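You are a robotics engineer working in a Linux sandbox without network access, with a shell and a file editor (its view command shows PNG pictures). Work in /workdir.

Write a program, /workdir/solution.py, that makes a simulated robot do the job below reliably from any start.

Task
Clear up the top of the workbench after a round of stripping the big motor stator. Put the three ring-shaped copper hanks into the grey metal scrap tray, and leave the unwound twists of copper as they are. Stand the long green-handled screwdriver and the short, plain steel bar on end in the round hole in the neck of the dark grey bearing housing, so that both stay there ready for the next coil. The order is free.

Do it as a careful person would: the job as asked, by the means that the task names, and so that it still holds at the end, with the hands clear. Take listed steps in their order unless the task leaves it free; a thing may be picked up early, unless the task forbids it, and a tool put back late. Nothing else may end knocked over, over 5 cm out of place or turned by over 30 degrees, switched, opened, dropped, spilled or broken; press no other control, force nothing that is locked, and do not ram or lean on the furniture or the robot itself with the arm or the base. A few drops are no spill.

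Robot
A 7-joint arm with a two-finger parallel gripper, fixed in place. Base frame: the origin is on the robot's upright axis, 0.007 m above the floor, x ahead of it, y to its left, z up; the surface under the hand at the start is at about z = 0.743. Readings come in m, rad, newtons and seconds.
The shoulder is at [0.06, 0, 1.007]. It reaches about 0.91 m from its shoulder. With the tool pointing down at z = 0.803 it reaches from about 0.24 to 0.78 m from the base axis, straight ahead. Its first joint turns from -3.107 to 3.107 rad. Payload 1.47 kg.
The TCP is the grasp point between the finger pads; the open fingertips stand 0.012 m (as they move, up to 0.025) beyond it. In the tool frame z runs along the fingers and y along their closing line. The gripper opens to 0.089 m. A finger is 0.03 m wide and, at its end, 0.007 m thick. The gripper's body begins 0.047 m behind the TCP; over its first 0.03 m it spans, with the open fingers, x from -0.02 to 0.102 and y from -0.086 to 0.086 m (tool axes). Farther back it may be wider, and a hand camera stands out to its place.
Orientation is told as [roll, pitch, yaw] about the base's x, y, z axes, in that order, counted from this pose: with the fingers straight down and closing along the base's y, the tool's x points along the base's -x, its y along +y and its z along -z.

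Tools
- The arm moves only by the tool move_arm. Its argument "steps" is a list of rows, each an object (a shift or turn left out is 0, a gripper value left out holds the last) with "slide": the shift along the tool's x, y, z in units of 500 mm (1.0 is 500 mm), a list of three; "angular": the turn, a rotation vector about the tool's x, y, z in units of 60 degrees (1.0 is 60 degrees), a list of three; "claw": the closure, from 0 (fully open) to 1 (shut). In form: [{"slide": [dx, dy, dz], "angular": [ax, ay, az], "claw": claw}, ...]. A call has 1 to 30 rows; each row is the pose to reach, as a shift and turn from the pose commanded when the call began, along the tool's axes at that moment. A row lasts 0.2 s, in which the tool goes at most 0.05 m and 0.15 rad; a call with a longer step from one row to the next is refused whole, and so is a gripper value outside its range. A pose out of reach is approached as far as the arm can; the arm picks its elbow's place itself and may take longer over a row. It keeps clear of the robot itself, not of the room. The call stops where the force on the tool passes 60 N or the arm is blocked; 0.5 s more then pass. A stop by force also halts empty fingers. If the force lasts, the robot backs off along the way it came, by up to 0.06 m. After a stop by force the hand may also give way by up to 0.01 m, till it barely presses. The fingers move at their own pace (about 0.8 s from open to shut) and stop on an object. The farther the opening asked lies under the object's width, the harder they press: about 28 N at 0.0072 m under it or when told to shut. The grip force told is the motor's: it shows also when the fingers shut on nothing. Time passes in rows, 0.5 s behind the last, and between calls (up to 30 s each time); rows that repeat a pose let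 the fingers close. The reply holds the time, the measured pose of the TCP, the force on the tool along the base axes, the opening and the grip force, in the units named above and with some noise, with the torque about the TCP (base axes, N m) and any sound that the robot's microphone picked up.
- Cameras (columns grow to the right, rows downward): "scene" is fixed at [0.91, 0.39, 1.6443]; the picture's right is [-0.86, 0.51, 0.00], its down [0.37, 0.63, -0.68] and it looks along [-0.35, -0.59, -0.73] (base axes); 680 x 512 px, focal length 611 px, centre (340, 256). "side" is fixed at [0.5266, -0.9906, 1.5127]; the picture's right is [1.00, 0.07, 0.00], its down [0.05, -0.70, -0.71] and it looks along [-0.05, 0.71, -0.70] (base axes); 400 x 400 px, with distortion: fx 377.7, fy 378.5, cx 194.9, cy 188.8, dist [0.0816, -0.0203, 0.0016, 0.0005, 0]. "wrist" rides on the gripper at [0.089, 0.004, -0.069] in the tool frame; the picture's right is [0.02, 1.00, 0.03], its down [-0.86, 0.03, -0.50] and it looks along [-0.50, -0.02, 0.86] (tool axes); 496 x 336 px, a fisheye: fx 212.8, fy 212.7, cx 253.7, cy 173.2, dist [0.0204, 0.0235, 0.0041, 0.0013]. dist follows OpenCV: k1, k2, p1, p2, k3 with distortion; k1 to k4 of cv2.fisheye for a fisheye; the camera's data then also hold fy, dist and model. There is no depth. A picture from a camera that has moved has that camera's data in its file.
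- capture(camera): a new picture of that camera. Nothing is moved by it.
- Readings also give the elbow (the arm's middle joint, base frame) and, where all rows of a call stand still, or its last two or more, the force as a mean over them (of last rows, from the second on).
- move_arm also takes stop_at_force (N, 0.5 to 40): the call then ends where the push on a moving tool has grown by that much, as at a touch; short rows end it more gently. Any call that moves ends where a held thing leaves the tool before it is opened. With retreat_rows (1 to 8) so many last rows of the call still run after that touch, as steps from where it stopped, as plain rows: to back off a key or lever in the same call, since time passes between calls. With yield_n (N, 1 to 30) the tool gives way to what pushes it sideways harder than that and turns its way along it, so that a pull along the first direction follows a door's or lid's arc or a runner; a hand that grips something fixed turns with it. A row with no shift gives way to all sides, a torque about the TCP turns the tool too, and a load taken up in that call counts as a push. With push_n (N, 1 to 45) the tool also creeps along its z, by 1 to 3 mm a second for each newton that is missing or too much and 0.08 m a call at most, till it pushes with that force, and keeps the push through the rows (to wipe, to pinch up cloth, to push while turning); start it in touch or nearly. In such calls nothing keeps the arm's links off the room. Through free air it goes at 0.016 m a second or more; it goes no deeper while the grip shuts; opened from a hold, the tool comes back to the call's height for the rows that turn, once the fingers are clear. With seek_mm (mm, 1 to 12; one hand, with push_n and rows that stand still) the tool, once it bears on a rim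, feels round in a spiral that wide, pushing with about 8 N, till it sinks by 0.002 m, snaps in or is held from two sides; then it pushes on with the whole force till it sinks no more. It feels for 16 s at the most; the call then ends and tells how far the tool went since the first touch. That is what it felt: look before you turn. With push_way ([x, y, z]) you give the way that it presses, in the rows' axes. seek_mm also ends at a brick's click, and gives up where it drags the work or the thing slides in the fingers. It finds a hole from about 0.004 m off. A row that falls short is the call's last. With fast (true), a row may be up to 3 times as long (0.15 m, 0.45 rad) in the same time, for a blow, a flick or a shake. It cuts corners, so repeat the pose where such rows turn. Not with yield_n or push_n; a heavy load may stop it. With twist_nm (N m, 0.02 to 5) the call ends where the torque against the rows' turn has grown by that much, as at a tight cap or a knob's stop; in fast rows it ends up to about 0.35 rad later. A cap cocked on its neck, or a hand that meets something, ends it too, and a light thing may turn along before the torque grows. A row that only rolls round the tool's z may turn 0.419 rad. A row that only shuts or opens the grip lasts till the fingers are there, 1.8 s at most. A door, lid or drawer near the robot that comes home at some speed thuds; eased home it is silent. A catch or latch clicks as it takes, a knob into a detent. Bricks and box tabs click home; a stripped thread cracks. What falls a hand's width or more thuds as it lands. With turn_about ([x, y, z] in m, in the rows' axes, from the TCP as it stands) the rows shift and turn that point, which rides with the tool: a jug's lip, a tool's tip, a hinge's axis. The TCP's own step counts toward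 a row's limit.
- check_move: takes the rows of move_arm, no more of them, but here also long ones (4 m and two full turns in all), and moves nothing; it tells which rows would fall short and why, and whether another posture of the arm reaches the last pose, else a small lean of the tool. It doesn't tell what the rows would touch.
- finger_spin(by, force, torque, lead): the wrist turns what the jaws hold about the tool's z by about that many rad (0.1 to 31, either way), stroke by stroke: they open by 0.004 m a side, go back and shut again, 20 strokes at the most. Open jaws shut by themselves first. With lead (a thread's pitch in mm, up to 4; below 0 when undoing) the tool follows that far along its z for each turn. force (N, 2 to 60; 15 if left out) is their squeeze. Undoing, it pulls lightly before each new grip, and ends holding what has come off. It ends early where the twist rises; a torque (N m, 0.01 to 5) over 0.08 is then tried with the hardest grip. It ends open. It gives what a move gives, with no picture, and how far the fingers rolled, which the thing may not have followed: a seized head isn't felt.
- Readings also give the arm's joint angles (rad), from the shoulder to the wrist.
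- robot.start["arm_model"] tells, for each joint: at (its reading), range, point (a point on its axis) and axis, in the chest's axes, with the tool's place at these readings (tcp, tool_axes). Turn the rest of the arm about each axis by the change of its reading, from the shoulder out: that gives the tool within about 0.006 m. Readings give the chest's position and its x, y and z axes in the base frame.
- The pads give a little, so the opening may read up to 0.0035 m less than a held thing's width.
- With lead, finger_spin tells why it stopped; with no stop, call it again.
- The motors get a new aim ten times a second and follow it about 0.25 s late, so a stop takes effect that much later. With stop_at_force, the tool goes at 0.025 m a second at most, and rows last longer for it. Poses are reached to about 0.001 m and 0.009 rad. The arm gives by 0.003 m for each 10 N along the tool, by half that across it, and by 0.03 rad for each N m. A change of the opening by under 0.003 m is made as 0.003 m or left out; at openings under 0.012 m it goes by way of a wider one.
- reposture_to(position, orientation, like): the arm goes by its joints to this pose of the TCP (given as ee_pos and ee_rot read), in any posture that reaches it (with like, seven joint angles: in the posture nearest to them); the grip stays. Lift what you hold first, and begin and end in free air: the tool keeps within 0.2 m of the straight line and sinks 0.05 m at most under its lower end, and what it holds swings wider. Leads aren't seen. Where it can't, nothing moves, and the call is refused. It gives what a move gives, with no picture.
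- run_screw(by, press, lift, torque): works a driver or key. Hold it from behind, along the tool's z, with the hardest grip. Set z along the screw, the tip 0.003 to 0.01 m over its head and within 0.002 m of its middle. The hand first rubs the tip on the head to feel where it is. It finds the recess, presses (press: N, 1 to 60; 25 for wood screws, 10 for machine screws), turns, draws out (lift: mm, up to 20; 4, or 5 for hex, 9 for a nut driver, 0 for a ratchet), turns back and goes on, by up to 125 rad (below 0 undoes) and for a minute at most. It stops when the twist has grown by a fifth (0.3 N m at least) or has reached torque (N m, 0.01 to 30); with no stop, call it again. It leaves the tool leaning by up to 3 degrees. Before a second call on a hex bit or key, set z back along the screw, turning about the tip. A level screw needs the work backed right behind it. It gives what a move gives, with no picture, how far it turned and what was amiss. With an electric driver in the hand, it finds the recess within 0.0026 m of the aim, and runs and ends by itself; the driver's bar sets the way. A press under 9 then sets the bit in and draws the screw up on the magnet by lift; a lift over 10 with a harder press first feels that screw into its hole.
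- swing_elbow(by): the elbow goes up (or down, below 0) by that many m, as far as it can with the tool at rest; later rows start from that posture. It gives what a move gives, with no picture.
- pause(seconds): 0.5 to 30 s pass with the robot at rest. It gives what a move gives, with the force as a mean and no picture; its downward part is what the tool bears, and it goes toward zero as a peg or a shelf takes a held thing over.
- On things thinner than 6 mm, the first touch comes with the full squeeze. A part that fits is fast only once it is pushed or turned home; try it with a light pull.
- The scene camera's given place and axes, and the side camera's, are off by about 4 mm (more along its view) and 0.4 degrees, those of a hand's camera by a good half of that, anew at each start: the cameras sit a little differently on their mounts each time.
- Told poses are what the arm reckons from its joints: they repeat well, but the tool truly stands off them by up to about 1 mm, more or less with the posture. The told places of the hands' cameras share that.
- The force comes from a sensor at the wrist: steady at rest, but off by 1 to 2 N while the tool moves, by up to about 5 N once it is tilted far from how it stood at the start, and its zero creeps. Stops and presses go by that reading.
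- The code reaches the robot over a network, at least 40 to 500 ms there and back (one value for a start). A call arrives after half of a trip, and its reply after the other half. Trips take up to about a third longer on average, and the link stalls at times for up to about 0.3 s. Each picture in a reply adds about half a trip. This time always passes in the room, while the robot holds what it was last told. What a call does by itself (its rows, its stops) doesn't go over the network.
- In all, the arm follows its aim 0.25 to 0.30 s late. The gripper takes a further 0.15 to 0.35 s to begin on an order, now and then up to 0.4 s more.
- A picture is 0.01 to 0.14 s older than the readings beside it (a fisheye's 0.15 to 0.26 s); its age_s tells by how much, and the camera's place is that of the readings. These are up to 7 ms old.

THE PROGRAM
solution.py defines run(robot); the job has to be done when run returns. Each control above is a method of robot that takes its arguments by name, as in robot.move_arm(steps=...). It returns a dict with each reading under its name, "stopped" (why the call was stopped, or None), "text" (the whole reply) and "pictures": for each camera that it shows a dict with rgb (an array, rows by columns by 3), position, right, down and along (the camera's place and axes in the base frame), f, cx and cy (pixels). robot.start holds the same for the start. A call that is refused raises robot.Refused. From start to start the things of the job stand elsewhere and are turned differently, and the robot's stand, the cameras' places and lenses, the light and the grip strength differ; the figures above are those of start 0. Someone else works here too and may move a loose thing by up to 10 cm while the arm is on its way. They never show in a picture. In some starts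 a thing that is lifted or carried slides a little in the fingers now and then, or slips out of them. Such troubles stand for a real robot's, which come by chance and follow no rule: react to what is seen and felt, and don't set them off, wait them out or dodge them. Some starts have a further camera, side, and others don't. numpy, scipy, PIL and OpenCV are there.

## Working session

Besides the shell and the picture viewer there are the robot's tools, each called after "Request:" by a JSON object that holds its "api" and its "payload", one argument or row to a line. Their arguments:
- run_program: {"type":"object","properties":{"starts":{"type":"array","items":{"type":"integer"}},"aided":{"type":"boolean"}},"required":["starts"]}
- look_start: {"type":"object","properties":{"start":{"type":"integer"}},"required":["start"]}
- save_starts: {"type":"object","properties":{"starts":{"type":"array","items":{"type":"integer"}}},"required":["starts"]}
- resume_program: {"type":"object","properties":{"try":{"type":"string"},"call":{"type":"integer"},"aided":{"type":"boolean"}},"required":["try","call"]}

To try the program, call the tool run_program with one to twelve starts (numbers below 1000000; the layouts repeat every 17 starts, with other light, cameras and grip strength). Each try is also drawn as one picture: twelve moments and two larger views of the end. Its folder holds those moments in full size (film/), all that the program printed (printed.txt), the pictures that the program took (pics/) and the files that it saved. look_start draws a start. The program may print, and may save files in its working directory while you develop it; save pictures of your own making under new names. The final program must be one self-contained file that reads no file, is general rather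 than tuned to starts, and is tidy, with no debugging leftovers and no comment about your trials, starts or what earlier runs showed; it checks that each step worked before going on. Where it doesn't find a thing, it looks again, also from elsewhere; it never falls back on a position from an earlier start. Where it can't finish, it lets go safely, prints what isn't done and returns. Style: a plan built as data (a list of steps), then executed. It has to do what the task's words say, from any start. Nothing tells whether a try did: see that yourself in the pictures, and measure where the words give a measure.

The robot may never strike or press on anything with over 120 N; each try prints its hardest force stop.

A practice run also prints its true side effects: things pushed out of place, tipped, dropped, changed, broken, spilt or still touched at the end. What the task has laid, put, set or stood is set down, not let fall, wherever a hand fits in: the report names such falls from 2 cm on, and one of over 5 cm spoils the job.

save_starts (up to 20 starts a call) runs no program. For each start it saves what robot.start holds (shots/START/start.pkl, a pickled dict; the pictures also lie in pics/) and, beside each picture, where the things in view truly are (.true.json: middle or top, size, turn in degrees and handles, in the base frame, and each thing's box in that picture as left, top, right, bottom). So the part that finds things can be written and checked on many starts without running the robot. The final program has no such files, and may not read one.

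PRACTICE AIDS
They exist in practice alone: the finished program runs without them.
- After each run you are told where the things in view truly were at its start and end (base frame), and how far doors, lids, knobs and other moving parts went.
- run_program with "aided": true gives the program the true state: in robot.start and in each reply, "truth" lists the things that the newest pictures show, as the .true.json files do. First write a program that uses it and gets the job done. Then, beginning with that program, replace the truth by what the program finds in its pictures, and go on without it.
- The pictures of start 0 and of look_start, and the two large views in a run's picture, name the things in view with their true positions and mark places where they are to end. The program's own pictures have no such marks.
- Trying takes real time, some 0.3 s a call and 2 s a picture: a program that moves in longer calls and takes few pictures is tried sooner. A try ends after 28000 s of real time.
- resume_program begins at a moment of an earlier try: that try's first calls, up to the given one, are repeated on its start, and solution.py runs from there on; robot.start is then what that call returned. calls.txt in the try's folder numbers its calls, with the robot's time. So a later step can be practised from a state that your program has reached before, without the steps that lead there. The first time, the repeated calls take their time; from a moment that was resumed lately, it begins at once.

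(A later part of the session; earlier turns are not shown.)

Request:
{"api": "run_program", "payload": {
  "starts": [1000,1001,1002,1003,1004,1005,1006,1007,1008]
}}

```text
start 1000: the program ran to its end; ended at 374 s after 185 calls; force stops 0; side effects: none; picture: runs/040_start1000/film.png
truly, at the start (base frame, m): tied copper hank middle [0.152, 0.596, 0.768], turned 43.0 degrees; copper scrap tray top [-0.02, 0.776, 0.76], turned -41.0 degrees; tied copper hank middle [0.226, 0.482, 0.768], turned -28.0 degrees; tied copper hank middle [0.356, 0.522, 0.768], turned -47.0 degrees; flat screwdriver middle [0.477, 0.468, 0.769], turned 114.0 degrees; bearing housing bore top [0.379, 0.372, 0.772], turned -32.0 degrees; steel bar middle [0.309, 0.614, 0.762], turned 37.0 degrees; copper scrap tray middle [-0.02, 0.776, 0.785], turned -41.0 degrees
truly, at the end (base frame, m): tied copper hank middle [-0.103, 0.776, 0.771], turned -38.0 degrees; copper scrap tray top [-0.02, 0.776, 0.76], turned -41.0 degrees; tied copper hank middle [0.012, 0.684, 0.771], turned 170.0 degrees; tied copper hank middle [0.031, 0.806, 0.771], turned 121.0 degrees; flat screwdriver middle [0.412, 0.337, 0.909], turned 132.0 degrees; steel bar middle [0.382, 0.387, 0.863], turned -171.0 degrees; bearing housing middle [0.379, 0.372, 0.793], turned -32.0 degrees; half drawn copper coil middle [0.448, 0.692, 0.793]; pulled copper coil middle [0.255, 0.716, 0.766]; burnt copper coil middle [0.366, 0.906, 1.016]; burnt copper coil middle [0.314, 0.912, 0.98]; burnt copper coil middle [0.442, 0.896, 1.003]; motor stator middle [0.409, 0.9, 0.966], turned -11.0 degrees; burnt copper coil middle [0.488, 0.879, 0.954]; 21 mm shim ring middle [0.564, 0.414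, 0.759], turned -35.0 degrees; burnt copper coil middle [0.284, 0.923, 0.918]
truly, parts that move: press lever turns from 0 (shut) to 100 (open) degrees: -0 at the start, -0 to -0 on the way, -0 at the end; press ram slides from 0 (shut) to 38 (open) mm: -0 at the start, -0 to -0 on the way, -0 at the end
All done.

start 1001: the program ran to its end; ended at 411 s after 197 calls; force stops 0; side effects: none; picture: runs/040_start1001/film.png
truly, at the start (base frame, m): tied copper hank middle [0.67, 0.275, 0.752], turned 13.0 degrees; copper scrap tray top [0.71, 0.529, 0.744], turned -94.0 degrees; tied copper hank middle [0.643, 0.125, 0.752], turned -82.0 degrees; tied copper hank middle [0.768, 0.087, 0.752], turned -97.0 degrees; flat screwdriver middle [0.789, -0.055, 0.753], turned 59.0 degrees; bearing housing bore top [0.655, -0.044, 0.757], turned -77.0 degrees; steel bar middle [0.81, 0.166, 0.747], turned -16.0 degrees
truly, at the end (base frame, m): tied copper hank middle [0.64, 0.432, 0.755], turned 54.0 degrees; copper scrap tray top [0.71, 0.529, 0.744], turned -94.0 degrees; tied copper hank middle [0.65, 0.557, 0.755], turned 55.0 degrees; tied copper hank middle [0.753, 0.415, 0.755], turned -155.0 degrees; flat screwdriver middle [0.655, -0.091, 0.893], turned 91.0 degrees; steel bar middle [0.64, -0.041, 0.848], turned -87.0 degrees; bearing housing middle [0.655, -0.044, 0.778], turned -77.0 degrees; press lever middle [0.63, -0.287, 0.921], turned to -0.0 degrees (shut 0.0, open 100.0); pulled copper coil middle [0.86, 0.271, 0.75]; half drawn copper coil middle [0.955, 0.1, 0.777]; rubber sealing ring middle [0.757, -0.211, 0.744], turned -94.0 degrees; bolt and nut middle [0.686, -0.249, 0.761], turned 57.0 degrees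; 21 mm shim ring middle [0.839, -0.174, 0.743], turned -134.0 degrees
truly, parts that move: press lever turns from 0 (shut) to 100 (open) degrees: -0 at the start, -0 to -0 on the way, -0 at the end; press ram slides from 0 (shut) to 38 (open) mm: -0 at the start, -0 to -0 on the way, -0 at the end
the bench felt: the bench wasn't felt where it should be
All done.

start 1002: the program ran to its end; ended at 394 s after 201 calls; force stops 1, the hardest at 60 N; side effects: none; picture: runs/040_start1002/film.png
truly, at the start (base frame, m): tied copper hank middle [0.588, -0.149, 0.761], turned -41.0 degrees; copper scrap tray top [0.771, 0.012, 0.753], turned -131.0 degrees; tied copper hank middle [0.469, -0.252, 0.761], turned -125.0 degrees; tied copper hank middle [0.521, -0.356, 0.761], turned -130.0 degrees; flat screwdriver middle [0.461, -0.481, 0.762], turned 25.0 degrees; bearing housing bore top [0.358, -0.398, 0.766], turned -118.0 degrees; steel bar middle [0.606, -0.315, 0.756], turned -53.0 degrees
truly, at the end (base frame, m): tied copper hank middle [0.773, 0.083, 0.764], turned -69.0 degrees; copper scrap tray top [0.771, 0.012, 0.753], turned -131.0 degrees; tied copper hank middle [0.802, -0.05, 0.764], turned -132.0 degrees; tied copper hank middle [0.674, -0.034, 0.764], turned -40.0 degrees; flat screwdriver middle [0.313, -0.419, 0.902], turned 24.0 degrees; bearing housing bore top [0.357, -0.399, 0.766], turned -118.0 degrees; steel bar middle [0.37, -0.407, 0.857], turned 160.0 degrees; bearing housing middle [0.357, -0.399, 0.787], turned -118.0 degrees; half drawn copper coil middle [0.683, -0.455, 0.786]; pulled copper coil middle [0.709, -0.262, 0.759]; burnt copper coil middle [0.898, -0.375, 1.01]; burnt copper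 coil middle [0.904, -0.322, 0.974]; burnt copper coil middle [0.887, -0.451, 0.997]; motor stator middle [0.891, -0.418, 0.959], turned -102.0 degrees; 21 mm shim ring middle [0.408, -0.561, 0.752], turned -104.0 degrees; burnt copper coil middle [0.87, -0.497, 0.948]
truly, parts that move: press lever turns from 0 (shut) to 100 (open) degrees: -0 at the start, -0 to -0 on the way, -0 at the end; press ram slides from 0 (shut) to 38 (open) mm: -0 at the start, -0 to -0 on the way, -0 at the end
1 of 3 hanks in the tray: the fingers didn't close on the hank
the screwdriver standing in the housing: the screwdriver isn't where it was
All done.

start 1003: the program ran to its end; ended at 408 s after 191 calls; force stops 0; side effects: none; picture: runs/040_start1003/film.png
truly, at the start (base frame, m): tied copper hank middle [0.621, -0.184, 0.755], turned -58.0 degrees; copper scrap tray top [0.831, -0.033, 0.746], turned -132.0 degrees; tied copper hank middle [0.513, -0.286, 0.755], turned -143.0 degrees; tied copper hank middle [0.572, -0.39, 0.755], turned -118.0 degrees; flat screwdriver middle [0.509, -0.519, 0.755], turned 22.0 degrees; bearing housing bore top [0.417, -0.431, 0.758], turned -132.0 degrees; steel bar middle [0.662, -0.358, 0.748], turned -54.0 degrees
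truly, at the end (base frame, m): tied copper hank middle [0.838, 0.035, 0.758], turned -10.0 degrees; copper scrap tray top [0.831, -0.033, 0.746], turned -132.0 degrees; tied copper hank middle [0.737, -0.069, 0.758], turned 46.0 degrees; tied copper hank middle [0.831, -0.11, 0.758], turned -130.0 degrees; flat screwdriver middle [0.383, -0.466, 0.894], turned 45.0 degrees; steel bar middle [0.408, -0.418, 0.849], turned -87.0 degrees; bearing housing middle [0.417, -0.431, 0.779], turned -132.0 degrees; pulled copper coil middle [0.765, -0.306, 0.752]; half drawn copper coil middle [0.736, -0.499, 0.779]; press lever middle [0.242, -0.605, 0.922], turned to -0.0 degrees (shut 0.0, open 100.0); 21 mm shim ring middle [0.491, -0.615, 0.745], turned -161.0 degrees; rubber sealing ring middle [0.388, -0.623, 0.745], turned -132.0 degrees
truly, parts that move: press lever turns from 0 (shut) to 100 (open) degrees: -0 at the start, -0 to -0 on the way, -0 at the end; press ram slides from 0 (shut) to 38 (open) mm: -0 at the start, -0 to -0 on the way, -0 at the end
All done.

start 1004: the program ran to its end; ended at 354 s after 179 calls; force stops 0; side effects: none; picture: runs/040_start1004/film.png
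truly, at the start (base frame, m): tied copper hank middle [0.584, 0.31, 0.753], turned 12.0 degrees; copper scrap tray top [0.64, 0.548, 0.746], turned -90.0 degrees; tied copper hank middle [0.547, 0.183, 0.753], turned -97.0 degrees; tied copper hank middle [0.689, 0.083, 0.753], turned -87.0 degrees; flat screwdriver middle [0.723, -0.029, 0.755], turned 63.0 degrees; bearing housing bore top [0.595, -0.029, 0.759], turned -88.0 degrees; steel bar middle [0.729, 0.193, 0.749], turned -12.0 degrees
truly, at the end (base frame, m): tied copper hank middle [0.586, 0.459, 0.757], turned 61.0 degrees; copper scrap tray top [0.64, 0.548, 0.746], turned -90.0 degrees; tied copper hank middle [0.588, 0.584, 0.757], turned -117.0 degrees; tied copper hank middle [0.688, 0.458, 0.757], turned -119.0 degrees; flat screwdriver middle [0.594, -0.078, 0.894], turned 87.0 degrees; bearing housing bore top [0.595, -0.029, 0.759], turned -88.0 degrees; steel bar middle [0.61, -0.025, 0.849], turned 19.0 degrees; pulled copper coil middle [0.772, 0.301, 0.752]; bearing housing middle [0.595, -0.029, 0.779], turned -88.0 degrees; half drawn copper coil middle [0.879, 0.137, 0.779]; burnt copper coil middle [0.959, 0.383, 0.966]; copper scrap tray middle [0.64, 0.548, 0.771], turned -90.0 degrees; burnt copper coil middle [0.948, 0.413, 0.904]; burnt copper coil middle [0.947, 0.404, 0.866]
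truly, parts that move: press lever turns from 0 (shut) to 100 (open) degrees: -0 at the start, -0 to -0 on the way, -0 at the end; press ram slides from 0 (shut) to 38 (open) mm: -0 at the start, -0 to -0 on the way, -0 at the end
All done.

start 1005: the program ran to its end; ended at 369 s after 191 calls; force stops 0; side effects: none; picture: runs/040_start1005/film.png
truly, at the start (base frame, m): tied copper hank middle [0.674, -0.293, 0.754], turned -68.0 degrees; copper scrap tray top [0.858, -0.129, 0.745], turned -137.0 degrees; tied copper hank middle [0.553, -0.388, 0.754], turned -153.0 degrees; tied copper hank middle [0.576, -0.509, 0.754], turned -130.0 degrees; flat screwdriver middle [0.517, -0.613, 0.755], turned 17.0 degrees; steel bar middle [0.684, -0.463, 0.748], turned -59.0 degrees; press lever middle [0.243, -0.671, 0.922], turned to -0.0 degrees (shut 0.0, open 100.0); bearing housing middle [0.424, -0.507, 0.779], turned -135.0 degrees; bolt and nut middle [0.31, -0.681, 0.762], turned 49.0 degrees; press ram middle [0.16, -0.724, 0.845], slid to -0.0 (shut 0.0, open 0.038)
truly, at the end (base frame, m): tied copper hank middle [0.852, -0.066, 0.756], turned -18.0 degrees; copper scrap tray top [0.858, -0.129, 0.745], turned -137.0 degrees; tied copper hank middle [0.754, -0.142, 0.756], turned 13.0 degrees; tied copper hank middle [0.823, -0.231, 0.756], turned 161.0 degrees; flat screwdriver middle [0.388, -0.54, 0.894], turned 40.0 degrees; steel bar middle [0.437, -0.516, 0.849], turned -20.0 degrees; bearing housing middle [0.424, -0.507, 0.779], turned -135.0 degrees; press lever middle [0.243, -0.671, 0.922], turned to -0.0 degrees (shut 0.0, open 100.0); pulled copper coil middle [0.792, -0.42, 0.752]; half drawn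 copper coil middle [0.746, -0.61, 0.779]; rubber sealing ring middle [0.388, -0.702, 0.745], turned -137.0 degrees; bolt and nut middle [0.31, -0.681, 0.762], turned 49.0 degrees
truly, parts that move: press lever turns from 0 (shut) to 100 (open) degrees: -0 at the start, -0 to -0 on the way, -0 at the end; press ram slides from 0 (shut) to 38 (open) mm: -0 at the start, -0 to -0 on the way, -0 at the end
1 of 3 hanks in the tray: the fingers didn't close on the hank
All done.

start 1006: the program ran to its end; ended at 483 s after 210 calls; force stops 0; side effects: none; picture: runs/040_start1006/film.png
truly, at the start (base frame, m): tied copper hank middle [0.609, 0.384, 0.755], turned -176.0 degrees; copper scrap tray top [0.598, 0.646, 0.747], turned -86.0 degrees; tied copper hank middle [0.585, 0.251, 0.755], turned -89.0 degrees; tied copper hank middle [0.718, 0.211, 0.755], turned -95.0 degrees; flat screwdriver middle [0.747, 0.071, 0.756], turned 70.0 degrees; steel bar middle [0.747, 0.3, 0.75], turned -8.0 degrees; press lever middle [0.629, -0.174, 0.924], turned to -0.0 degrees (shut 0.0, open 100.0); bearing housing middle [0.618, 0.085, 0.781], turned -84.0 degrees; press ram middle [0.618, -0.272, 0.847], slid to -0.0 (shut 0.0, open 0.038); bolt and nut middle [0.679, -0.129, 0.753], turned -113.0 degrees; bolt and nut middle [0.717, -0.135, 0.752], turned -108.0 degrees; rubber sealing ring middle [0.743, -0.082, 0.747], turned -87.0 degrees; bolt and nut middle [0.753, -0.144, 0.772], turned 47.0 degrees
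truly, at the end (base frame, m): tied copper hank middle [0.537, 0.671, 0.758], turned -113.0 degrees; copper scrap tray top [0.598, 0.646, 0.747], turned -86.0 degrees; tied copper hank middle [0.565, 0.54, 0.758], turned 157.0 degrees; tied copper hank middle [0.666, 0.597, 0.758], turned -89.0 degrees; flat screwdriver middle [0.626, 0.037, 0.896], turned 101.0 degrees; steel bar middle [0.594, 0.069, 0.841], turned 40.0 degrees; bearing housing middle [0.618, 0.085, 0.781], turned -84.0 degrees; pulled copper coil middle [0.782, 0.41, 0.753]; half drawn copper coil middle [0.9, 0.254, 0.78]; 21 mm shim ring middle [0.774, -0.004, 0.746], turned -118.0 degrees; press lever middle [0.629, -0.174, 0.924], turned to -0.0 degrees (shut 0.0, open 100.0)
truly, parts that move: press lever turns from 0 (shut) to 100 (open) degrees: -0 at the start, -0 to -0 on the way, -0 at the end; press ram slides from 0 (shut) to 38 (open) mm: -0 at the start, -0 to -0 on the way, -0 at the end
the bench felt: the bench wasn't felt where it should be
2 of 3 hanks in the tray: it has left the fingers
All done.

start 1007: the program ran to its end; ended at 425 s after 184 calls; force stops 0; side effects: none; picture: runs/040_start1007/film.png
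truly, at the start (base frame, m): tied copper hank middle [0.275, 0.626, 0.752], turned 33.0 degrees; copper scrap tray top [0.125, 0.826, 0.744], turned -50.0 degrees; tied copper hank middle [0.305, 0.488, 0.752], turned 115.0 degrees; tied copper hank middle [0.446, 0.515, 0.752], turned -47.0 degrees; flat screwdriver middle [0.561, 0.438, 0.753], turned 103.0 degrees; steel bar middle [0.423, 0.613, 0.747], turned 28.0 degrees; bearing housing middle [0.462, 0.351, 0.778], turned -40.0 degrees; press lever middle [0.608, 0.161, 0.921], turned to -0.0 degrees (shut 0.0, open 100.0)
truly, at the end (base frame, m): tied copper hank middle [0.133, 0.73, 0.756], turned -20.0 degrees; copper scrap tray top [0.125, 0.826, 0.744], turned -50.0 degrees; tied copper hank middle [0.036, 0.841, 0.756], turned -79.0 degrees; tied copper hank middle [0.217, 0.803, 0.756], turned -81.0 degrees; flat screwdriver middle [0.497, 0.317, 0.893], turned 134.0 degrees; steel bar middle [0.449, 0.342, 0.848], turned -57.0 degrees; bearing housing middle [0.462, 0.351, 0.778], turned -40.0 degrees; press lever middle [0.608, 0.161, 0.921], turned to -0.0 degrees (shut 0.0, open 100.0); pulled copper coil middle [0.386, 0.722, 0.75]; half drawn copper coil middle [0.573, 0.666, 0.777]; rubber sealing ring middle [0.646, 0.304, 0.744], turned -50.0 degrees; bolt and nut middle [0.622, 0.227, 0.75], turned -77.0 degrees
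truly, parts that move: press lever turns from 0 (shut) to 100 (open) degrees: -0 at the start, -0 to -0 on the way, -0 at the end; press ram slides from 0 (shut) to 38 (open) mm: -0 at the start, -0 to -0 on the way, -0 at the end
All done.

start 1008: the program ran to its end; ended at 416 s after 176 calls; force stops 0; side effects: none; picture: runs/040_start1008/film.png
truly, at the start (base frame, m): tied copper hank middle [0.549, 0.37, 0.77], turned -15.0 degrees; copper scrap tray top [0.544, 0.64, 0.761], turned -90.0 degrees; tied copper hank middle [0.542, 0.217, 0.77], turned -84.0 degrees; tied copper hank middle [0.65, 0.185, 0.77], turned -91.0 degrees; flat screwdriver middle [0.683, 0.05, 0.77], turned 68.0 degrees; steel bar middle [0.681, 0.279, 0.764], turned -11.0 degrees; bearing housing middle [0.551, 0.054, 0.794], turned -98.0 degrees; press lever middle [0.544, -0.189, 0.937], turned to -0.0 degrees (shut 0.0, open 100.0); bolt and nut middle [0.585, -0.165, 0.766], turned -107.0 degrees; rubber sealing ring middle [0.663, -0.102, 0.76], turned -89.0 degrees; bolt and nut middle [0.633, -0.154, 0.766], turned -110.0 degrees; 21 mm shim ring middle [0.73, -0.028, 0.76], turned -74.0 degrees; hex nut middle [0.724, -0.068, 0.767], turned -86.0 degrees; bolt and nut middle [0.668, -0.165, 0.785], turned -74.0 degrees; press ram middle [0.529, -0.287, 0.86], slid to -0.0 (shut 0.0, open 0.038); marker pen middle [0.667, -0.206, 0.765], turned -173.0 degrees
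truly, at the end (base frame, m): tied copper hank middle [0.501, 0.663, 0.773], turned 30.0 degrees; copper scrap tray top [0.544, 0.64, 0.761], turned -90.0 degrees; tied copper hank middle [0.608, 0.578, 0.773], turned -91.0 degrees; tied copper hank middle [0.499, 0.544, 0.773], turned 152.0 degrees; flat screwdriver middle [0.549, 0.006, 0.909], turned 89.0 degrees; steel bar middle [0.566, 0.058, 0.864], turned -12.0 degrees; bearing housing middle [0.551, 0.054, 0.794], turned -98.0 degrees; half drawn copper coil middle [0.831, 0.227, 0.794]; pulled copper coil middle [0.72, 0.387, 0.767]; press lever middle [0.544, -0.189, 0.937], turned to -0.0 degrees (shut 0.0, open 100.0); 21 mm shim ring middle [0.73, -0.028, 0.76], turned -74.0 degrees; hex nut middle [0.724, -0.068, 0.767], turned -86.0 degrees; rubber sealing ring middle [0.663, -0.102, 0.76], turned -89.0 degrees
truly, parts that move: press lever turns from 0 (shut) to 100 (open) degrees: -0 at the start, -0 to -0 on the way, -0 at the end; press ram slides from 0 (shut) to 38 (open) mm: -0 at the start, -0 to -0 on the way, -0 at the end
All done.
```

```bash
cd /workdir; ls runs | tail -12; cat runs/040_start1002/printed.txt; grep -n -i "stop\|force" runs/040_start1002/calls.txt | head -40; diff solution.py solution_v1.bak && echo same
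```

```text
039_start254
039_start255
039_start258
040_start1000
040_start1001
040_start1002
040_start1003
040_start1004
040_start1005
040_start1006
040_start1007
040_start1008
1 of 3 hanks in the tray: the fingers didn't close on the hank
the screwdriver standing in the housing: the screwdriver isn't where it was
All done.
same
```

```bash
cd /workdir; ls runs/040_start1002 runs/040_start1002/pics runs/040_start1002/film; head -60 runs/040_start1002/calls.txt | cut -c1-250
```

```text
runs/040_start1002:
calls.txt
film
film.png
pics
printed.txt
solution.py

runs/040_start1002/film:
00_0s.png
01_26s.png
02_43s.png
03_67s.png
04_92s.png
05_113s.png
06_147s.png
07_175s.png
08_219s.png
09_277s.png
10_324s.png
11_394s.png

runs/040_start1002/pics:
000_scene.json
000_scene.png
000_side.json
000_side.png
000_wrist.json
000_wrist.png
005_wrist.json
005_wrist.png
010_wrist.json
010_wrist.png
014_wrist.json
014_wrist.png
022_wrist.json
022_wrist.png
024_scene.json
024_scene.png
026_side.json
026_side.png
031_wrist.json
031_wrist.png
035_wrist.json
035_wrist.png
038_wrist.json
038_wrist.png
042_wrist.json
042_wrist.png
044_scene.json
044_scene.png
046_side.json
046_side.png
050_wrist.json
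050_wrist.png
053_wrist.json
053_wrist.png
058_wrist.json
058_wrist.png
069_wrist.json
069_wrist.png
074_wrist.json
074_wrist.png
090_wrist.json
090_wrist.png
094_wrist.json
094_wrist.png
099_wrist.json
099_wrist.png
115_wrist.json
115_wrist.png
119_wrist.json
119_wrist.png
125_wrist.json
125_wrist.png
140_wrist.json
140_wrist.png
144_wrist.json
144_wrist.png
147_wrist.json
147_wrist.png
152_wrist.json
152_wrist.png
155_wrist.json
155_wrist.png
158_wrist.json
158_wrist.png
163_wrist.json
163_wrist.png
197_wrist.json
197_wrist.png
201_wrist.json
201_wrist.png
204_wrist.json
204_wrist.png
208_wrist.json
208_wrist.png
227_wrist.json
227_wrist.png
230_wrist.json
230_wrist.png
234_wrist.json
234_wrist.png
237_wrist.json
237_wrist.png
1 3.1 s swing_elbow
2 7.0 s move_arm
3 8.1 s pause
4 8.2 s capture
5 10.8 s move_arm
6 13.5 s move_arm
7 14.6 s pause
8 14.7 s capture
9 17.9 s move_arm
10 19.0 s pause
11 19.1 s capture
12 25.9 s move_arm
13 27.0 s move_arm
14 28.7 s move_arm
15 31.2 s move_arm
16 32.3 s pause
17 32.4 s capture
18 35.2 s pause
19 35.3 s capture
20 36.4 s pause
21 36.5 s capture
22 43.4 s move_arm
23 45.1 s swing_elbow
24 46.2 s pause
25 46.3 s capture
26 49.0 s move_arm
27 50.1 s pause
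28 50.2 s capture
29 52.7 s move_arm
30 53.8 s pause
31 53.9 s capture
32 57.0 s move_arm
33 58.1 s pause
34 58.2 s capture
35 61.1 s pause
36 61.2 s capture
37 62.3 s pause
38 62.4 s capture
39 66.1 s move_arm
40 67.2 s pause
41 67.2 s capture
42 70.6 s move_arm
43 71.7 s pause
44 71.8 s capture
45 74.5 s move_arm
46 76.7 s move_arm
47 77.8 s pause
48 77.9 s capture
49 81.2 s move_arm
50 82.1 s move_arm
51 84.3 s move_arm
52 86.4 s move_arm
53 87.7 s move_arm
54 90.6 s move_arm
55 91.7 s pause
56 91.8 s capture
57 93.8 s move_arm
58 96.9 s move_arm
59 98.0 s pause
60 98.1 s capture
```

```bash
cd /workdir; cat dev/m0_head.py dev/m3_arm.py dev/m9_job.py dev/m9z_run.py
```

```text
"""Clear the workbench: copper hanks into the scrap tray, screwdriver and bar into the housing's bore."""
from collections import defaultdict, deque
from contextlib import suppress
from dataclasses import dataclass, field, replace
from itertools import product
from typing import Callable

import cv2
import numpy as np
from scipy.interpolate import interp1d
from scipy.ndimage import binary_opening, grey_closing
from scipy.spatial import cKDTree
from scipy.spatial.transform import Rotation, Slerp

UP = np.array([0.0, 0.0, 1.0])


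# ---------------------------------------------------------------- geometry

def unit(v):
    return v / np.maximum(np.linalg.norm(v, axis=-1, keepdims=True), 1e-9)


def turn(rotvec):
    return Rotation.from_rotvec(rotvec).as_matrix()


def heading(angle):
    return np.stack([np.cos(angle), np.sin(angle), np.zeros_like(angle)], axis=-1)


def bearing(v):
    return np.arctan2(v[..., 1], v[..., 0])


def angle_between(rot_a, rot_b):
    return Rotation.from_matrix(rot_a.T @ rot_b).magnitude()


def wrap(angle):
    return (angle + np.pi) % (2 * np.pi) - np.pi


class Trouble(Exception):
    """A step went otherwise than planned."""


class NoWay(Trouble):
    """No safe pose or route was found."""


class Missing(Trouble):
    """A thing wasn't found lying anywhere."""


class Arm:
    """Moves the tool and keeps track of its commanded pose and of its grip."""

    def __init__(self, robot):
        self.robot, self.kinematics = robot, Kinematics(robot.start)
        self.reading = robot.start
        self.pos, self.rot = self.measured()
        self.least_width = None

    @property
    def gripping(self):
        return self.least_width is not None

    @property
    def joints(self):
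        return np.array(self.reading["joint angles"])

    @property
    def width(self):
        return self.reading["width"]

    def measured(self):
        rot = Rotation.from_euler("xyz", self.reading["ee_rot"]).as_matrix() @ TOOL_AT_ZERO
        return np.array(self.reading["ee_pos"]), rot

    def note(self, reading):
        """Take in a reply; returns whether the tool has reached its commanded pose."""
        self.reading = reading
        pos, rot = self.measured()
        off, askew = np.linalg.norm(pos - self.pos), angle_between(rot, self.rot)
        if reading["stopped"] or off > 0.006 or not self.gripping:
            self.pos = pos
        if askew > 0.025:
            self.rot = rot
        if self.gripping and self.width < self.least_width:
            self.least_width = None
            raise Trouble("it has left the fingers")
        return off < 0.01 and askew < 0.04

    def follow(self, positions, rotations, force=None):
        """Go through the poses, a row each. With a force, stop at a touch and tell whether there was one."""
        guard = {"stop_at_force": force} if force else {}
        for first in range(0, len(positions), 30):
            poses = list(zip(positions[first:first + 30], rotations[first:first + 30]))
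            rows = [{"slide": ((pos - self.pos) @ self.rot / 0.5).tolist(),
                     "angular": (Rotation.from_matrix(self.rot.T @ rot).as_rotvec() / np.radians(60)).tolist()}
                    for pos, rot in poses]
            reading = self.robot.move_arm(steps=rows, **guard)
            self.pos, self.rot = poses[-1]
            reached = self.note(reading)
            if reading["stopped"] and force:
                return True
            if reading["stopped"]:
                raise Trouble(reading["stopped"])
            if not reached:
                raise NoWay("the arm fell short of its pose")
        return False

    def shift(self, way, pace=0.015, force=None):
        """Go straight by pace metres a row."""
        count = int(np.linalg.norm(way) / pace) + 1
        return self.follow(np.linspace(self.pos, self.pos + way, count + 1)[1:], [self.rot] * count, force)

    def lower(self, depth, beyond, force, up=UP):
        """Sink to a surface expected at a depth, slowly over the last stretch; returns how much higher it stopped."""
        level = self.pos @ up - depth
        if not self.shift(-up * max(depth - 0.008, 0), 0.004, force):
            self.shift(up * (level - beyond - self.pos @ up), 0.0015, force)
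        return self.pos @ up - level

    def pivot(self, point, rotvec, force):
        """Turn slowly about a point until something is touched."""
        turns = turn(np.linspace(np.zeros(3), rotvec, int(np.linalg.norm(rotvec) / 0.012) + 2)[1:])
        return self.follow(point + turns @ (self.pos - point), turns @ self.rot, force)

    def glide(self, postures, pos, rot):
        """Follow the tool's track along a row of postures, easing in and out, and end exactly at a pose."""
        track, turns = self.kinematics.forward(postures)[:2]
        share = np.linspace(0, 1, len(postures))[:, None]
        track = track + (1 - share) * (self.pos - track[0]) + share * (pos - track[-1])
        first, last = Rotation.from_matrix([self.rot @ turns[0].T, rot @ turns[-1].T]).as_rotvec()
        turns = Rotation.from_matrix(turn((1 - share) * first + share * last) @ turns)
        pace, turning = (0.025, 0.09) if self.gripping else (0.04, 0.13)
        rows = np.maximum(np.linalg.norm(np.diff(track, axis=0), axis=1) / pace,
                          (turns[1:] * turns[:-1].inv()).magnitude() / turning)
        clock = np.cumsum(np.r_[0, rows + 1e-6])
        count = int(clock[-1]) + 4
        speed = np.minimum(np.minimum(np.arange(1, count + 1), np.arange(count, 0, -1)), 4)
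        times = np.cumsum(speed) / speed.sum() * clock[-1]
        self.follow(interp1d(clock, track, axis=0)(times), Slerp(clock, turns)(times).as_matrix())

    def raise_elbow(self):
        self.note(self.robot.swing_elbow(by=0.2))

    def open_to(self, width):
        self.least_width = None
        self.note(self.robot.move_arm(steps=[{"claw": 1 - width / FULL_OPENING}] * 2))

    def picture(self, camera):
        self.note(self.robot.pause(seconds=0.5))
        return self.robot.capture(camera=camera)["pictures"][camera]


# ---------------------------------------------------------------- the work

class Job:
    def __init__(self, robot):
        self.arm = Arm(robot)
        self.world = World(self.arm.kinematics.shoulder)
        self.planner = Planner(self.arm, self.world)
        self.held, self.grasp, self.balks = None, None, 0
        self.doubted, self.fumbled, self.laid, self.in_vain = [], [], [], []
        self.searched = defaultdict(lambda: deque(maxlen=1))
        pictures = robot.start["pictures"]
        self.fixed_cameras = [camera for camera in pictures if camera != "wrist"]
        self.views = [self.view_of(picture) for picture in pictures.values()]
        wrist = self.view_of(pictures["wrist"])
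        self.mount = (wrist.position - self.arm.pos) @ self.arm.rot, wrist.axes @ self.arm.rot

    # ---- moving and looking

    @property
    def load(self):
        """The held thing's spheres in the tool frame."""
        if not self.arm.gripping:
            return NOTHING
        return placed(self.held.body, -self.grasp.pos @ self.grasp.rot, self.grasp.rot.T)

    def on_bench(self, point):
        return np.array([*point[:2], self.world.top])

    def travel(self, pos, rot, posture):
        self.arm.glide(self.planner.route(posture, self.load), pos, rot)
        if self.arm.reading["elbow"][2] < self.arm.kinematics.forward(posture[None])[2][0, 3, 2] - 0.02:
            self.arm.raise_elbow()

    def view_of(self, picture):
        return View(picture, placed(np.vstack([hand_spheres(self.arm.width), self.load]), *self.arm.measured()))

    def snap(self, camera="wrist"):
        self.views = self.views[-3:] + [self.view_of(self.arm.picture(camera))]
        return self.views[-1]

    def look(self, target, distance, used, slant=0.0):
        pos, rot, posture = self.planner.viewpoint(self.mount, target, distance, slant, self.load, used)
        used.append(pos + rot @ self.mount[0])
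        self.travel(pos, rot, posture)
        return self.snap()

    def sightings(self, shape, view, middle, half, lenience=0.0):
        """Things of a shape in a view. The bar has no green handle, and the lever points toward the work."""
        found = detect(shape, view, self.on_bench(middle), half)
        if shape is BAR:
            line = np.linspace([-0.14, 0, BAR_RADIUS], [0.14, 0, BAR_RADIUS], 40)[None]
            found = [bar for bar in found if (view.sample(line @ bar.rot.T + bar.pos) @ REDDER < -0.3).sum() < 2]
        if shape is LEVER:
            backward = [lever.rot[:, 0] @ (self.world.middle - lever.pos) < 0 for lever in found]
            found = [fit(replace(lever, yaw=lever.yaw + np.pi * flip), view) for lever, flip in zip(found, backward)]
        return [thing for thing in found if thing.score > shape.needed - lenience]

    def keep_up(self, view, but):
        """Follow the other loose things in a view that are no longer where they were."""
        for old in [thing for shape in (HOUSING, DRIVER, BAR, HANK) for thing in self.world.all(shape) if thing is not but]:
            if old.seen_in(view) < 0.9 or old.distance(view.position) > 0.35 or self.world.in_tray(old):
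                continue
            others = [thing for thing in self.world.all(old.shape) if thing is not old]
            found = [thing for thing in self.sightings(old.shape, view, old.pos, 0.12)
                     if all(thing.distance(other.pos) > 0.03 for other in others)]
            if found and found[0].distance(old.pos) > 0.015:
                self.world.forget([old])
                self.world.enter(found[0])

    def searches(self):
        """Sets of views to search in: the latest ones, the fixed cameras, then the wrist's from along the bench."""
        yield list(self.views)
        yield [self.snap(camera) for camera in self.fixed_cameras]
        outward = (self.world.middle - self.world.shoulder) * [1, 1, 0]
        for side in (0, -0.2, -0.4, 0.2, 0.4):
            target = self.on_bench(self.world.shoulder + turn(side / np.linalg.norm(outward) * UP) @ outward)
            with suppress(NoWay):
                yield [self.look(target, SURVEY_DISTANCE, self.searched[side])]

    def leads(self, shape, wanted):
        """Places to look for a thing: where it was, then what wider and wider searches turn up."""
        yield from sorted(filter(wanted, self.world.all(shape)), key=lambda thing: thing.distance(self.arm.pos))
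        lenience = 0.25 if shape is LEVER else 0.12
        for views in self.searches():
            found = [thing for view in views for thing in self.sightings(shape, view, self.world.middle, 0.5, lenience)
                     if wanted(thing)]
            for _ in range(2):
                if found:
                    lead = max(found, key=lambda thing: thing.score)
                    found = [thing for thing in found if thing.distance(lead.pos) > 0.1]
                    yield lead

    def confirm(self, lead, wanted, used):
        """The thing at or near a lead, from a picture aimed at it; None if there is none."""
        shape = lead.shape
        for _ in range(3):
            view = self.look(lead.pos + shape.points[:, 2].mean() * UP, VIEW_DISTANCE[shape], used)
            found = self.sightings(shape, view, lead.pos, 0.15)
            if shape is HANK:
                found = distinct(found + propped_hanks(view, self.on_bench(lead.pos)))
                found.sort(key=lambda hank: hank.distance(lead.pos))
                self.world.forget([lead])
            thing = next(filter(wanted, found), None)
            if thing is None:
                break
            self.world.enter(thing)
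            self.keep_up(view, thing)
            if thing.distance(lead.pos) < 0.05:
                return thing
            lead, used = thing, []
        return None

    def locate(self, shape, wanted=lambda thing: True):
        used = []
        for lead in self.leads(shape, wanted):
            with suppress(NoWay):
                if thing := self.confirm(lead, wanted, used):
                    return thing
        raise Missing(f"the {shape.name} wasn't found")

    # ---- the bench

    def find_hanks(self):
        """A first idea of where the work lies, from any camera; the wrist looks round if none shows it."""
        start = self.arm.joints
        for swing in (0, 0.4, -0.4, 0.8, -0.8):
            if swing:
                postures = np.linspace(self.arm.joints, start + swing * np.eye(7)[0], 12)
                self.arm.glide(postures, *(part[0] for part in self.arm.kinematics.forward(postures[-1:])[:2]))
                self.views = [self.snap(camera) for camera in ("wrist", *self.fixed_cameras)]
            ahead = self.world.shoulder + [0.3, 0, 0]
            found = [hank for view in self.views for hank in self.sightings(HANK, view, ahead, 0.8, 0.1)]
            hanks = [hank for hank in distinct(main_cluster(found))[:HANKS] if hank.score > HANK.needed]
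            if len(hanks) > 1:
                return hanks
        raise Trouble("no hanks were found")

    def survey(self):
        """Find the work and look it over from above."""
        self.world = self.planner.world = World(self.world.shoulder)
        for hank in self.find_hanks():
            self.world.enter(hank)
        self.arm.raise_elbow()
        middle = np.mean([hank.pos for hank in self.world.all(HANK)], 0)
        view = self.look(middle, SURVEY_DISTANCE, [])
        hanks = main_cluster(self.sightings(HANK, view, middle, 0.4))[:HANKS]
        if len(hanks) < 2:
            raise Trouble("the hanks weren't seen from above")
        self.world.things, self.world.middle = [], np.mean([hank.pos for hank in hanks], 0)
        others = [thing for shape in (HOUSING, DRIVER, BAR) for thing in self.sightings(shape, view, middle, 0.35)[:1]]
        for thing in hanks + others:
            self.world.enter(thing)

    def feel_bench(self):
        """Touch the bench inside a hank to learn its height."""
        self.arm.open_to(0.014)
        hank = self.locate(HANK)
        self.world.enter(hank := replace(hank, pos=self.on_bench(hank.pos)))
        pokes = pinches([(0, 0, way, 0) for way in np.arange(6) * np.pi / 6], [(0, 0), (0.2, 1), (0.4, 2)], [(0, 0)], 0.014)
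        grasps, postures = self.planner.picks(hank, pokes, 0.014, self.views[-1])
        index, posture = self.planner.cheapest(
            grasps.cost, lambda i: (self.planner.effort(self.arm.joints, postures[i]), postures[i]))
        self.approach(hank, grasps[index], posture)
        level = self.arm.pos[2] - HOVER - 0.001
        touched = self.arm.shift(-UP * (HOVER + 0.03), 0.002, 3)
        rise = self.arm.pos[2] - level
        self.arm.shift(UP * HOVER)
        if not touched or rise > 0.02 or self.locate(HANK).distance(hank.pos) > 0.012:
            raise Trouble("the bench wasn't felt where it should be")
        self.world.top += rise
        self.world.things = [replace(thing, pos=self.on_bench(thing.pos)) for thing in self.world.things]
        self.world.middle = self.on_bench(self.world.middle)

    def find_lever(self):
        """The press stands beside the work, not behind it; its lever juts out over the bench and has to be kept clear of."""
        middle, shoulder = self.world.middle, self.world.shoulder
        farthest = np.linalg.norm((middle - shoulder)[:2]) + 0.15
        self.locate(LEVER, lambda lever: lever.distance(middle) > 0.2 and lever.distance(shoulder) < farthest)

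    # ---- taking and letting go

    def approach(self, thing, grasp, posture):
        """Hover over a grasp and make sure that the thing is still there, unless a second look has just found it there."""
        pos, rot = grasp.tool(thing.pos, thing.rot)
        self.travel(pos + HOVER * thing.up, rot, posture)
        view = self.snap()
        along, across = unit(rot.T[:2] * [1, 1, 0])
        again = max((fit(replace(thing, pos=thing.pos + step * along), view) for step in (0, 0.035, -0.035)),
                    key=lambda other: other.score - 2 * other.distance(thing.pos))
        shift, seen = again.pos - thing.pos, thing.seen_in(view)
        moved = again.score < 0.35 * seen or abs(shift @ across) > 0.012 or abs(shift @ along) > 0.016
        if moved and seen > 0.25 and all(thing.distance(place) > 0.01 for place in self.doubted):
            self.doubted.append(thing.pos)
            raise Trouble(f"the {thing.shape.name} isn't where it was")

    def take(self, thing, goals):
        """Pick a thing up by a grasp that also suits one of the goals."""
        handling = HANDLING[thing.shape]
        grasps, postures = self.planner.picks(thing, grasps_on(thing), handling.opening, self.views[-1])
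        for place in self.fumbled:
            grasps.cost += np.linalg.norm(grasps.tool(thing.pos, thing.rot)[0] - place, axis=1) < 0.025
        index = self.planner.transfer(grasps, postures, goals, handling.opening)[0]
        self.arm.open_to(handling.opening)
        self.approach(thing, grasps[index], postures[index])
        place = self.arm.pos - HOVER * thing.up
        rise = self.arm.lower(HOVER, 0.006, 3, thing.up)
        self.arm.shift(0.0012 * UP)
        if rise < handling.widths[1]:
            self.arm.open_to(0)
        if not (rise < handling.widths[1] and handling.widths[0] < self.arm.width < handling.widths[1]):
            self.fumbled.append(place)
            self.arm.open_to(handling.opening)
            self.arm.shift(place + HOVER * thing.up - self.arm.pos)
            raise Trouble(f"the fingers didn't close on the {thing.shape.name}")
        self.held, self.arm.least_width = thing, 0.7 * handling.widths[0]
        self.grasp = replace(grasps[index], pos=grasps.pos[index] + max(rise, 0) * UP)
        self.world.forget([thing])
        self.arm.shift(HOVER * UP, 0.008)

    def carry(self, goals):
        opening = HANDLING[self.held.shape].opening
        self.travel(*self.planner.transfer(self.grasp[None], self.arm.joints[None], goals, opening)[1:])

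    def held_place(self):
        rot = self.arm.rot @ self.grasp.rot.T
        return Thing(self.held.shape, self.on_bench(self.arm.pos - rot @ self.grasp.pos), bearing(rot[:, 0]), self.held.size)

    def let_go(self, rise):
        """Note where the held thing lies now, open and rise."""
        self.world.things.append(self.held_place())
        opening, self.held = HANDLING[self.held.shape].opening, None
        self.arm.open_to(opening)
        self.arm.shift(rise * UP, 0.01)

    def put_back(self):
        """Lay the held thing down where it came from, or else right below the hand."""
        with suppress(NoWay):
            self.carry(bench_goals(self.held))
        self.arm.lower(self.world.heights(placed(self.load, self.arm.pos, self.arm.rot)).min(), 0.03, 4)
        self.let_go(HOVER)

    def recover(self, patience=1):
        """Take a thing that has slipped out to lie under the hand, and put back one that keeps failing to go in."""
        self.balks = self.balks + 1 if self.arm.gripping else 0
        if self.balks > patience:
            self.balks = 0
            self.put_back()
        elif self.held and not self.arm.gripping:
            self.let_go(0.03)

    # ---- hanks

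    def stowed(self, hank):
        """Whether a hank lies where one was laid in the tray; one that merely fell in is to be laid anew."""
        return any(np.linalg.norm(hank.pos - place) < 0.025 for place in self.laid)

    def unstowed(self, hank):
        near = hank.distance(self.world.middle) < 0.4 or hank.distance(self.world.one(TRAY).pos) < 0.2
        return near and not self.stowed(hank)

    def look_at_tray(self):
        """Find the tray again; a view that hides part of its rim doesn't overrule a slightly different earlier one."""
        known, tray = self.world.all(TRAY), self.locate(TRAY)
        for old in known:
            if old.seen_in(self.views[-1]) < 0.92 and old.distance(tray.pos) < 0.025:
                self.world.enter(old)

    def next_hank(self):
        """A hank to be taken; one that doesn't lie flat is measured from more sides."""
        hank = self.locate(HANK, self.unstowed)
        if hank.pos[2] > self.world.top:
            views, used = self.views[-1:], [self.views[-1].position]
            for _ in range(2):
                with suppress(NoWay):
                    views.append(self.look(hank.pos, VIEW_DISTANCE[HANK], used, 0.5))
            self.world.forget([hank])
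            hank = hank_in_space(hank, views)
            self.world.things.append(hank)
        return hank

    def stow_hank(self, count):
        if self.arm.gripping:
            self.look_at_tray()
        else:
            hank = self.next_hank()
            self.take(hank, tray_goals(self.world, hank, HANKS - count))
        self.carry(tray_goals(self.world, self.held, HANKS - count))
        tray, above = self.world.one(TRAY), self.arm.pos[2]
        lying = [hank for hank in self.world.all(HANK) if hank.distance(self.held_place().pos) < 0.18]
        met_wall = False
        for nudges in range(4):
            rise = self.arm.lower(TRAY_HEIGHT + 0.017, 0.012, 4)
            on_wall, middle = rise > HANK_HEIGHT + 0.01, self.held_place().pos
            if not on_wall and (rise < 0.01 or not lying or met_wall or nudges > 1):
                self.laid.append(middle)
                return self.let_go(above - self.arm.pos[2])
            met_wall = met_wall or on_wall
            way = tray.pos - middle if on_wall else middle - min(lying, key=lambda hank: hank.distance(middle)).pos
            self.arm.shift((above - self.arm.pos[2]) * UP, 0.01)
            self.arm.shift(0.012 * unit(way))
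        raise Trouble("the hank didn't go down into the tray")

    def hanks_stowed(self, count):
        """Look whether so many hanks lie in the tray where they were laid, in sight or under another."""
        self.look_at_tray()
        view, expected = self.views[-1], list(filter(self.stowed, self.world.all(HANK)))
        seen = [hank for hank in (fit(hank, view) for hank in expected) if hank.score > 0.42]
        seen = distinct([*seen, *filter(self.world.in_tray, self.sightings(HANK, view, self.world.one(TRAY).pos, 0.2))])
        explained = [min(expected, key=lambda old: old.distance(hank.pos), default=None) for hank in seen]
        covered = [old for old in expected if old not in explained and any(old.distance(hank.pos) < 0.07 for hank in seen)]
        self.world.forget(expected + list(filter(self.world.in_tray, self.world.all(HANK))))
        self.world.things += seen + covered
        return sum(map(self.stowed, seen + covered)) >= count

    # ---- rods

    def stand_rod(self, shape):
        self.locate(HOUSING)
        if not self.arm.gripping:
            rod = self.locate(shape)
            self.world.standing.pop(shape, None)
            self.take(rod, bore_goals(self.world, rod))
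        bore = self.world.one(HOUSING).pos
        self.carry(bore_goals(self.world, self.held))
        ends = np.outer((0.5, -0.5), [HANDLING[shape].length, 0, 0]) + LYING_TIP_HEIGHT * UP
        probe = Probe(self.arm, min((ends - self.grasp.pos) @ self.grasp.rot, key=lambda end: self.arm.rot[2] @ end), bore)
        try:
            if shape is DRIVER:
                probe.seat_blade()
            else:
                probe.seat_bar(self.world.lean_of(DRIVER))
        except Trouble:
            probe.withdraw()
            raise
        self.held = None
        self.arm.open_to(0.02)
        if shape is DRIVER:
            self.arm.shift(-DUCK * UP, 0.002)  # so that the handle can't rest on the fingers
        self.arm.open_to(0.045)
        ways = bearing(probe.ahead) + np.linspace(-1, 1, 40) * (1 if shape is DRIVER else np.pi)
        self.world.standing[shape] = rod_spheres(shape, *resting_poses(shape, bore, ways))
        self.arm.shift(-RETREAT * probe.ahead, 0.006)

    def rod_stands(self, shape):
        """Look whether the rod rises out of the bore, and note how it leans.

        The bar shows only from the side, and not from where the screwdriver is in line with it.
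        """
        bore, standing = self.world.one(HOUSING).pos, self.world.standing
        in_line = [bore + 0.36 * UP + way * self.world.lean_of(DRIVER) for way in (0.18, -0.18) if shape is BAR]
        for slant in (0.7, 0.7, 0.7) if shape is BAR else (0, 0.4, 0.7):
            with suppress(NoWay):
                view = self.look(bore + 0.15 * UP, 0.28, in_line + self.in_vain, slant)
                view.hide(np.vstack([NOTHING] + [standing[rod] for rod in standing if rod is not shape]))
                score, spheres = standing_rod(shape, view, bore)
                if score > 0.6:
                    standing[shape], self.in_vain = spheres, []
                    return True
                self.in_vain.append(view.position)
        return False

    def clear_hand(self):
        self.travel(*self.planner.viewpoint(self.mount, self.world.middle, SURVEY_DISTANCE, 0, self.load, []))


# ---------------------------------------------------------------- the plan

@dataclass(frozen=True)
class Step:
    """What is to be brought about and how. The act raises Trouble where it goes wrong; the check looks at its result."""
    aim: str
    act: Callable
    args: tuple = ()
    check: Callable = None
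    attempts: int = 6
    check_first: bool = False


def hank_step(count):
    return Step(f"{count} of {HANKS} hanks in the tray", Job.stow_hank, (count,), Job.hanks_stowed)


def rod_step(shape):
    return Step(f"the {shape.name} standing in the housing", Job.stand_rod, (shape,), Job.rod_stands)


GOALS = [hank_step(HANKS), rod_step(DRIVER), rod_step(BAR)]
PLAN = [
    Step("the work found", Job.survey, attempts=3),
    Step("the bench felt", Job.feel_bench),
    Step(f"the {LEVER.name} found", Job.find_lever, attempts=2),
    *[Step(f"the {shape.name} found", Job.locate, (shape,), attempts=2) for shape in (HOUSING, DRIVER, BAR, TRAY)],
    *[hank_step(count) for count in range(1, HANKS)],
    *GOALS,
    *[replace(goal, check_first=True) for goal in GOALS],
    Step("the hand clear", Job.clear_hand, attempts=2),
]


def attempt(job, step):
    """Act and check. A thing that lies nowhere may be in its place already, which the check will tell."""
    job.recover()
    with suppress(Missing if step.check else ()):
        step.act(job, *step.args)
    return step.check is None or step.check(job, *step.args)


def execute(job, step, errors):
    """Try a step until its result is seen; if it never is, lay down what the hand holds."""
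    for count in range(step.attempts):
        try:
            if step.check(job, *step.args) if step.check_first and not count else attempt(job, step):
                return True
            print(f"{step.aim}: not seen")
        except errors as trouble:
            print(f"{step.aim}: {trouble}")
    with suppress(*errors):
        job.recover(patience=0)
    return False


def run(robot):
    job, reached = Job(robot), {}
    for step in PLAN:
        reached[step.aim] = execute(job, step, (Trouble, robot.Refused))
        if job.world.middle is None:
            break
    missing = [step.aim for step in (*GOALS, PLAN[-1]) if not reached.get(step.aim)]
    print("Not done: " + "; ".join(missing) if missing else "All done.")
```

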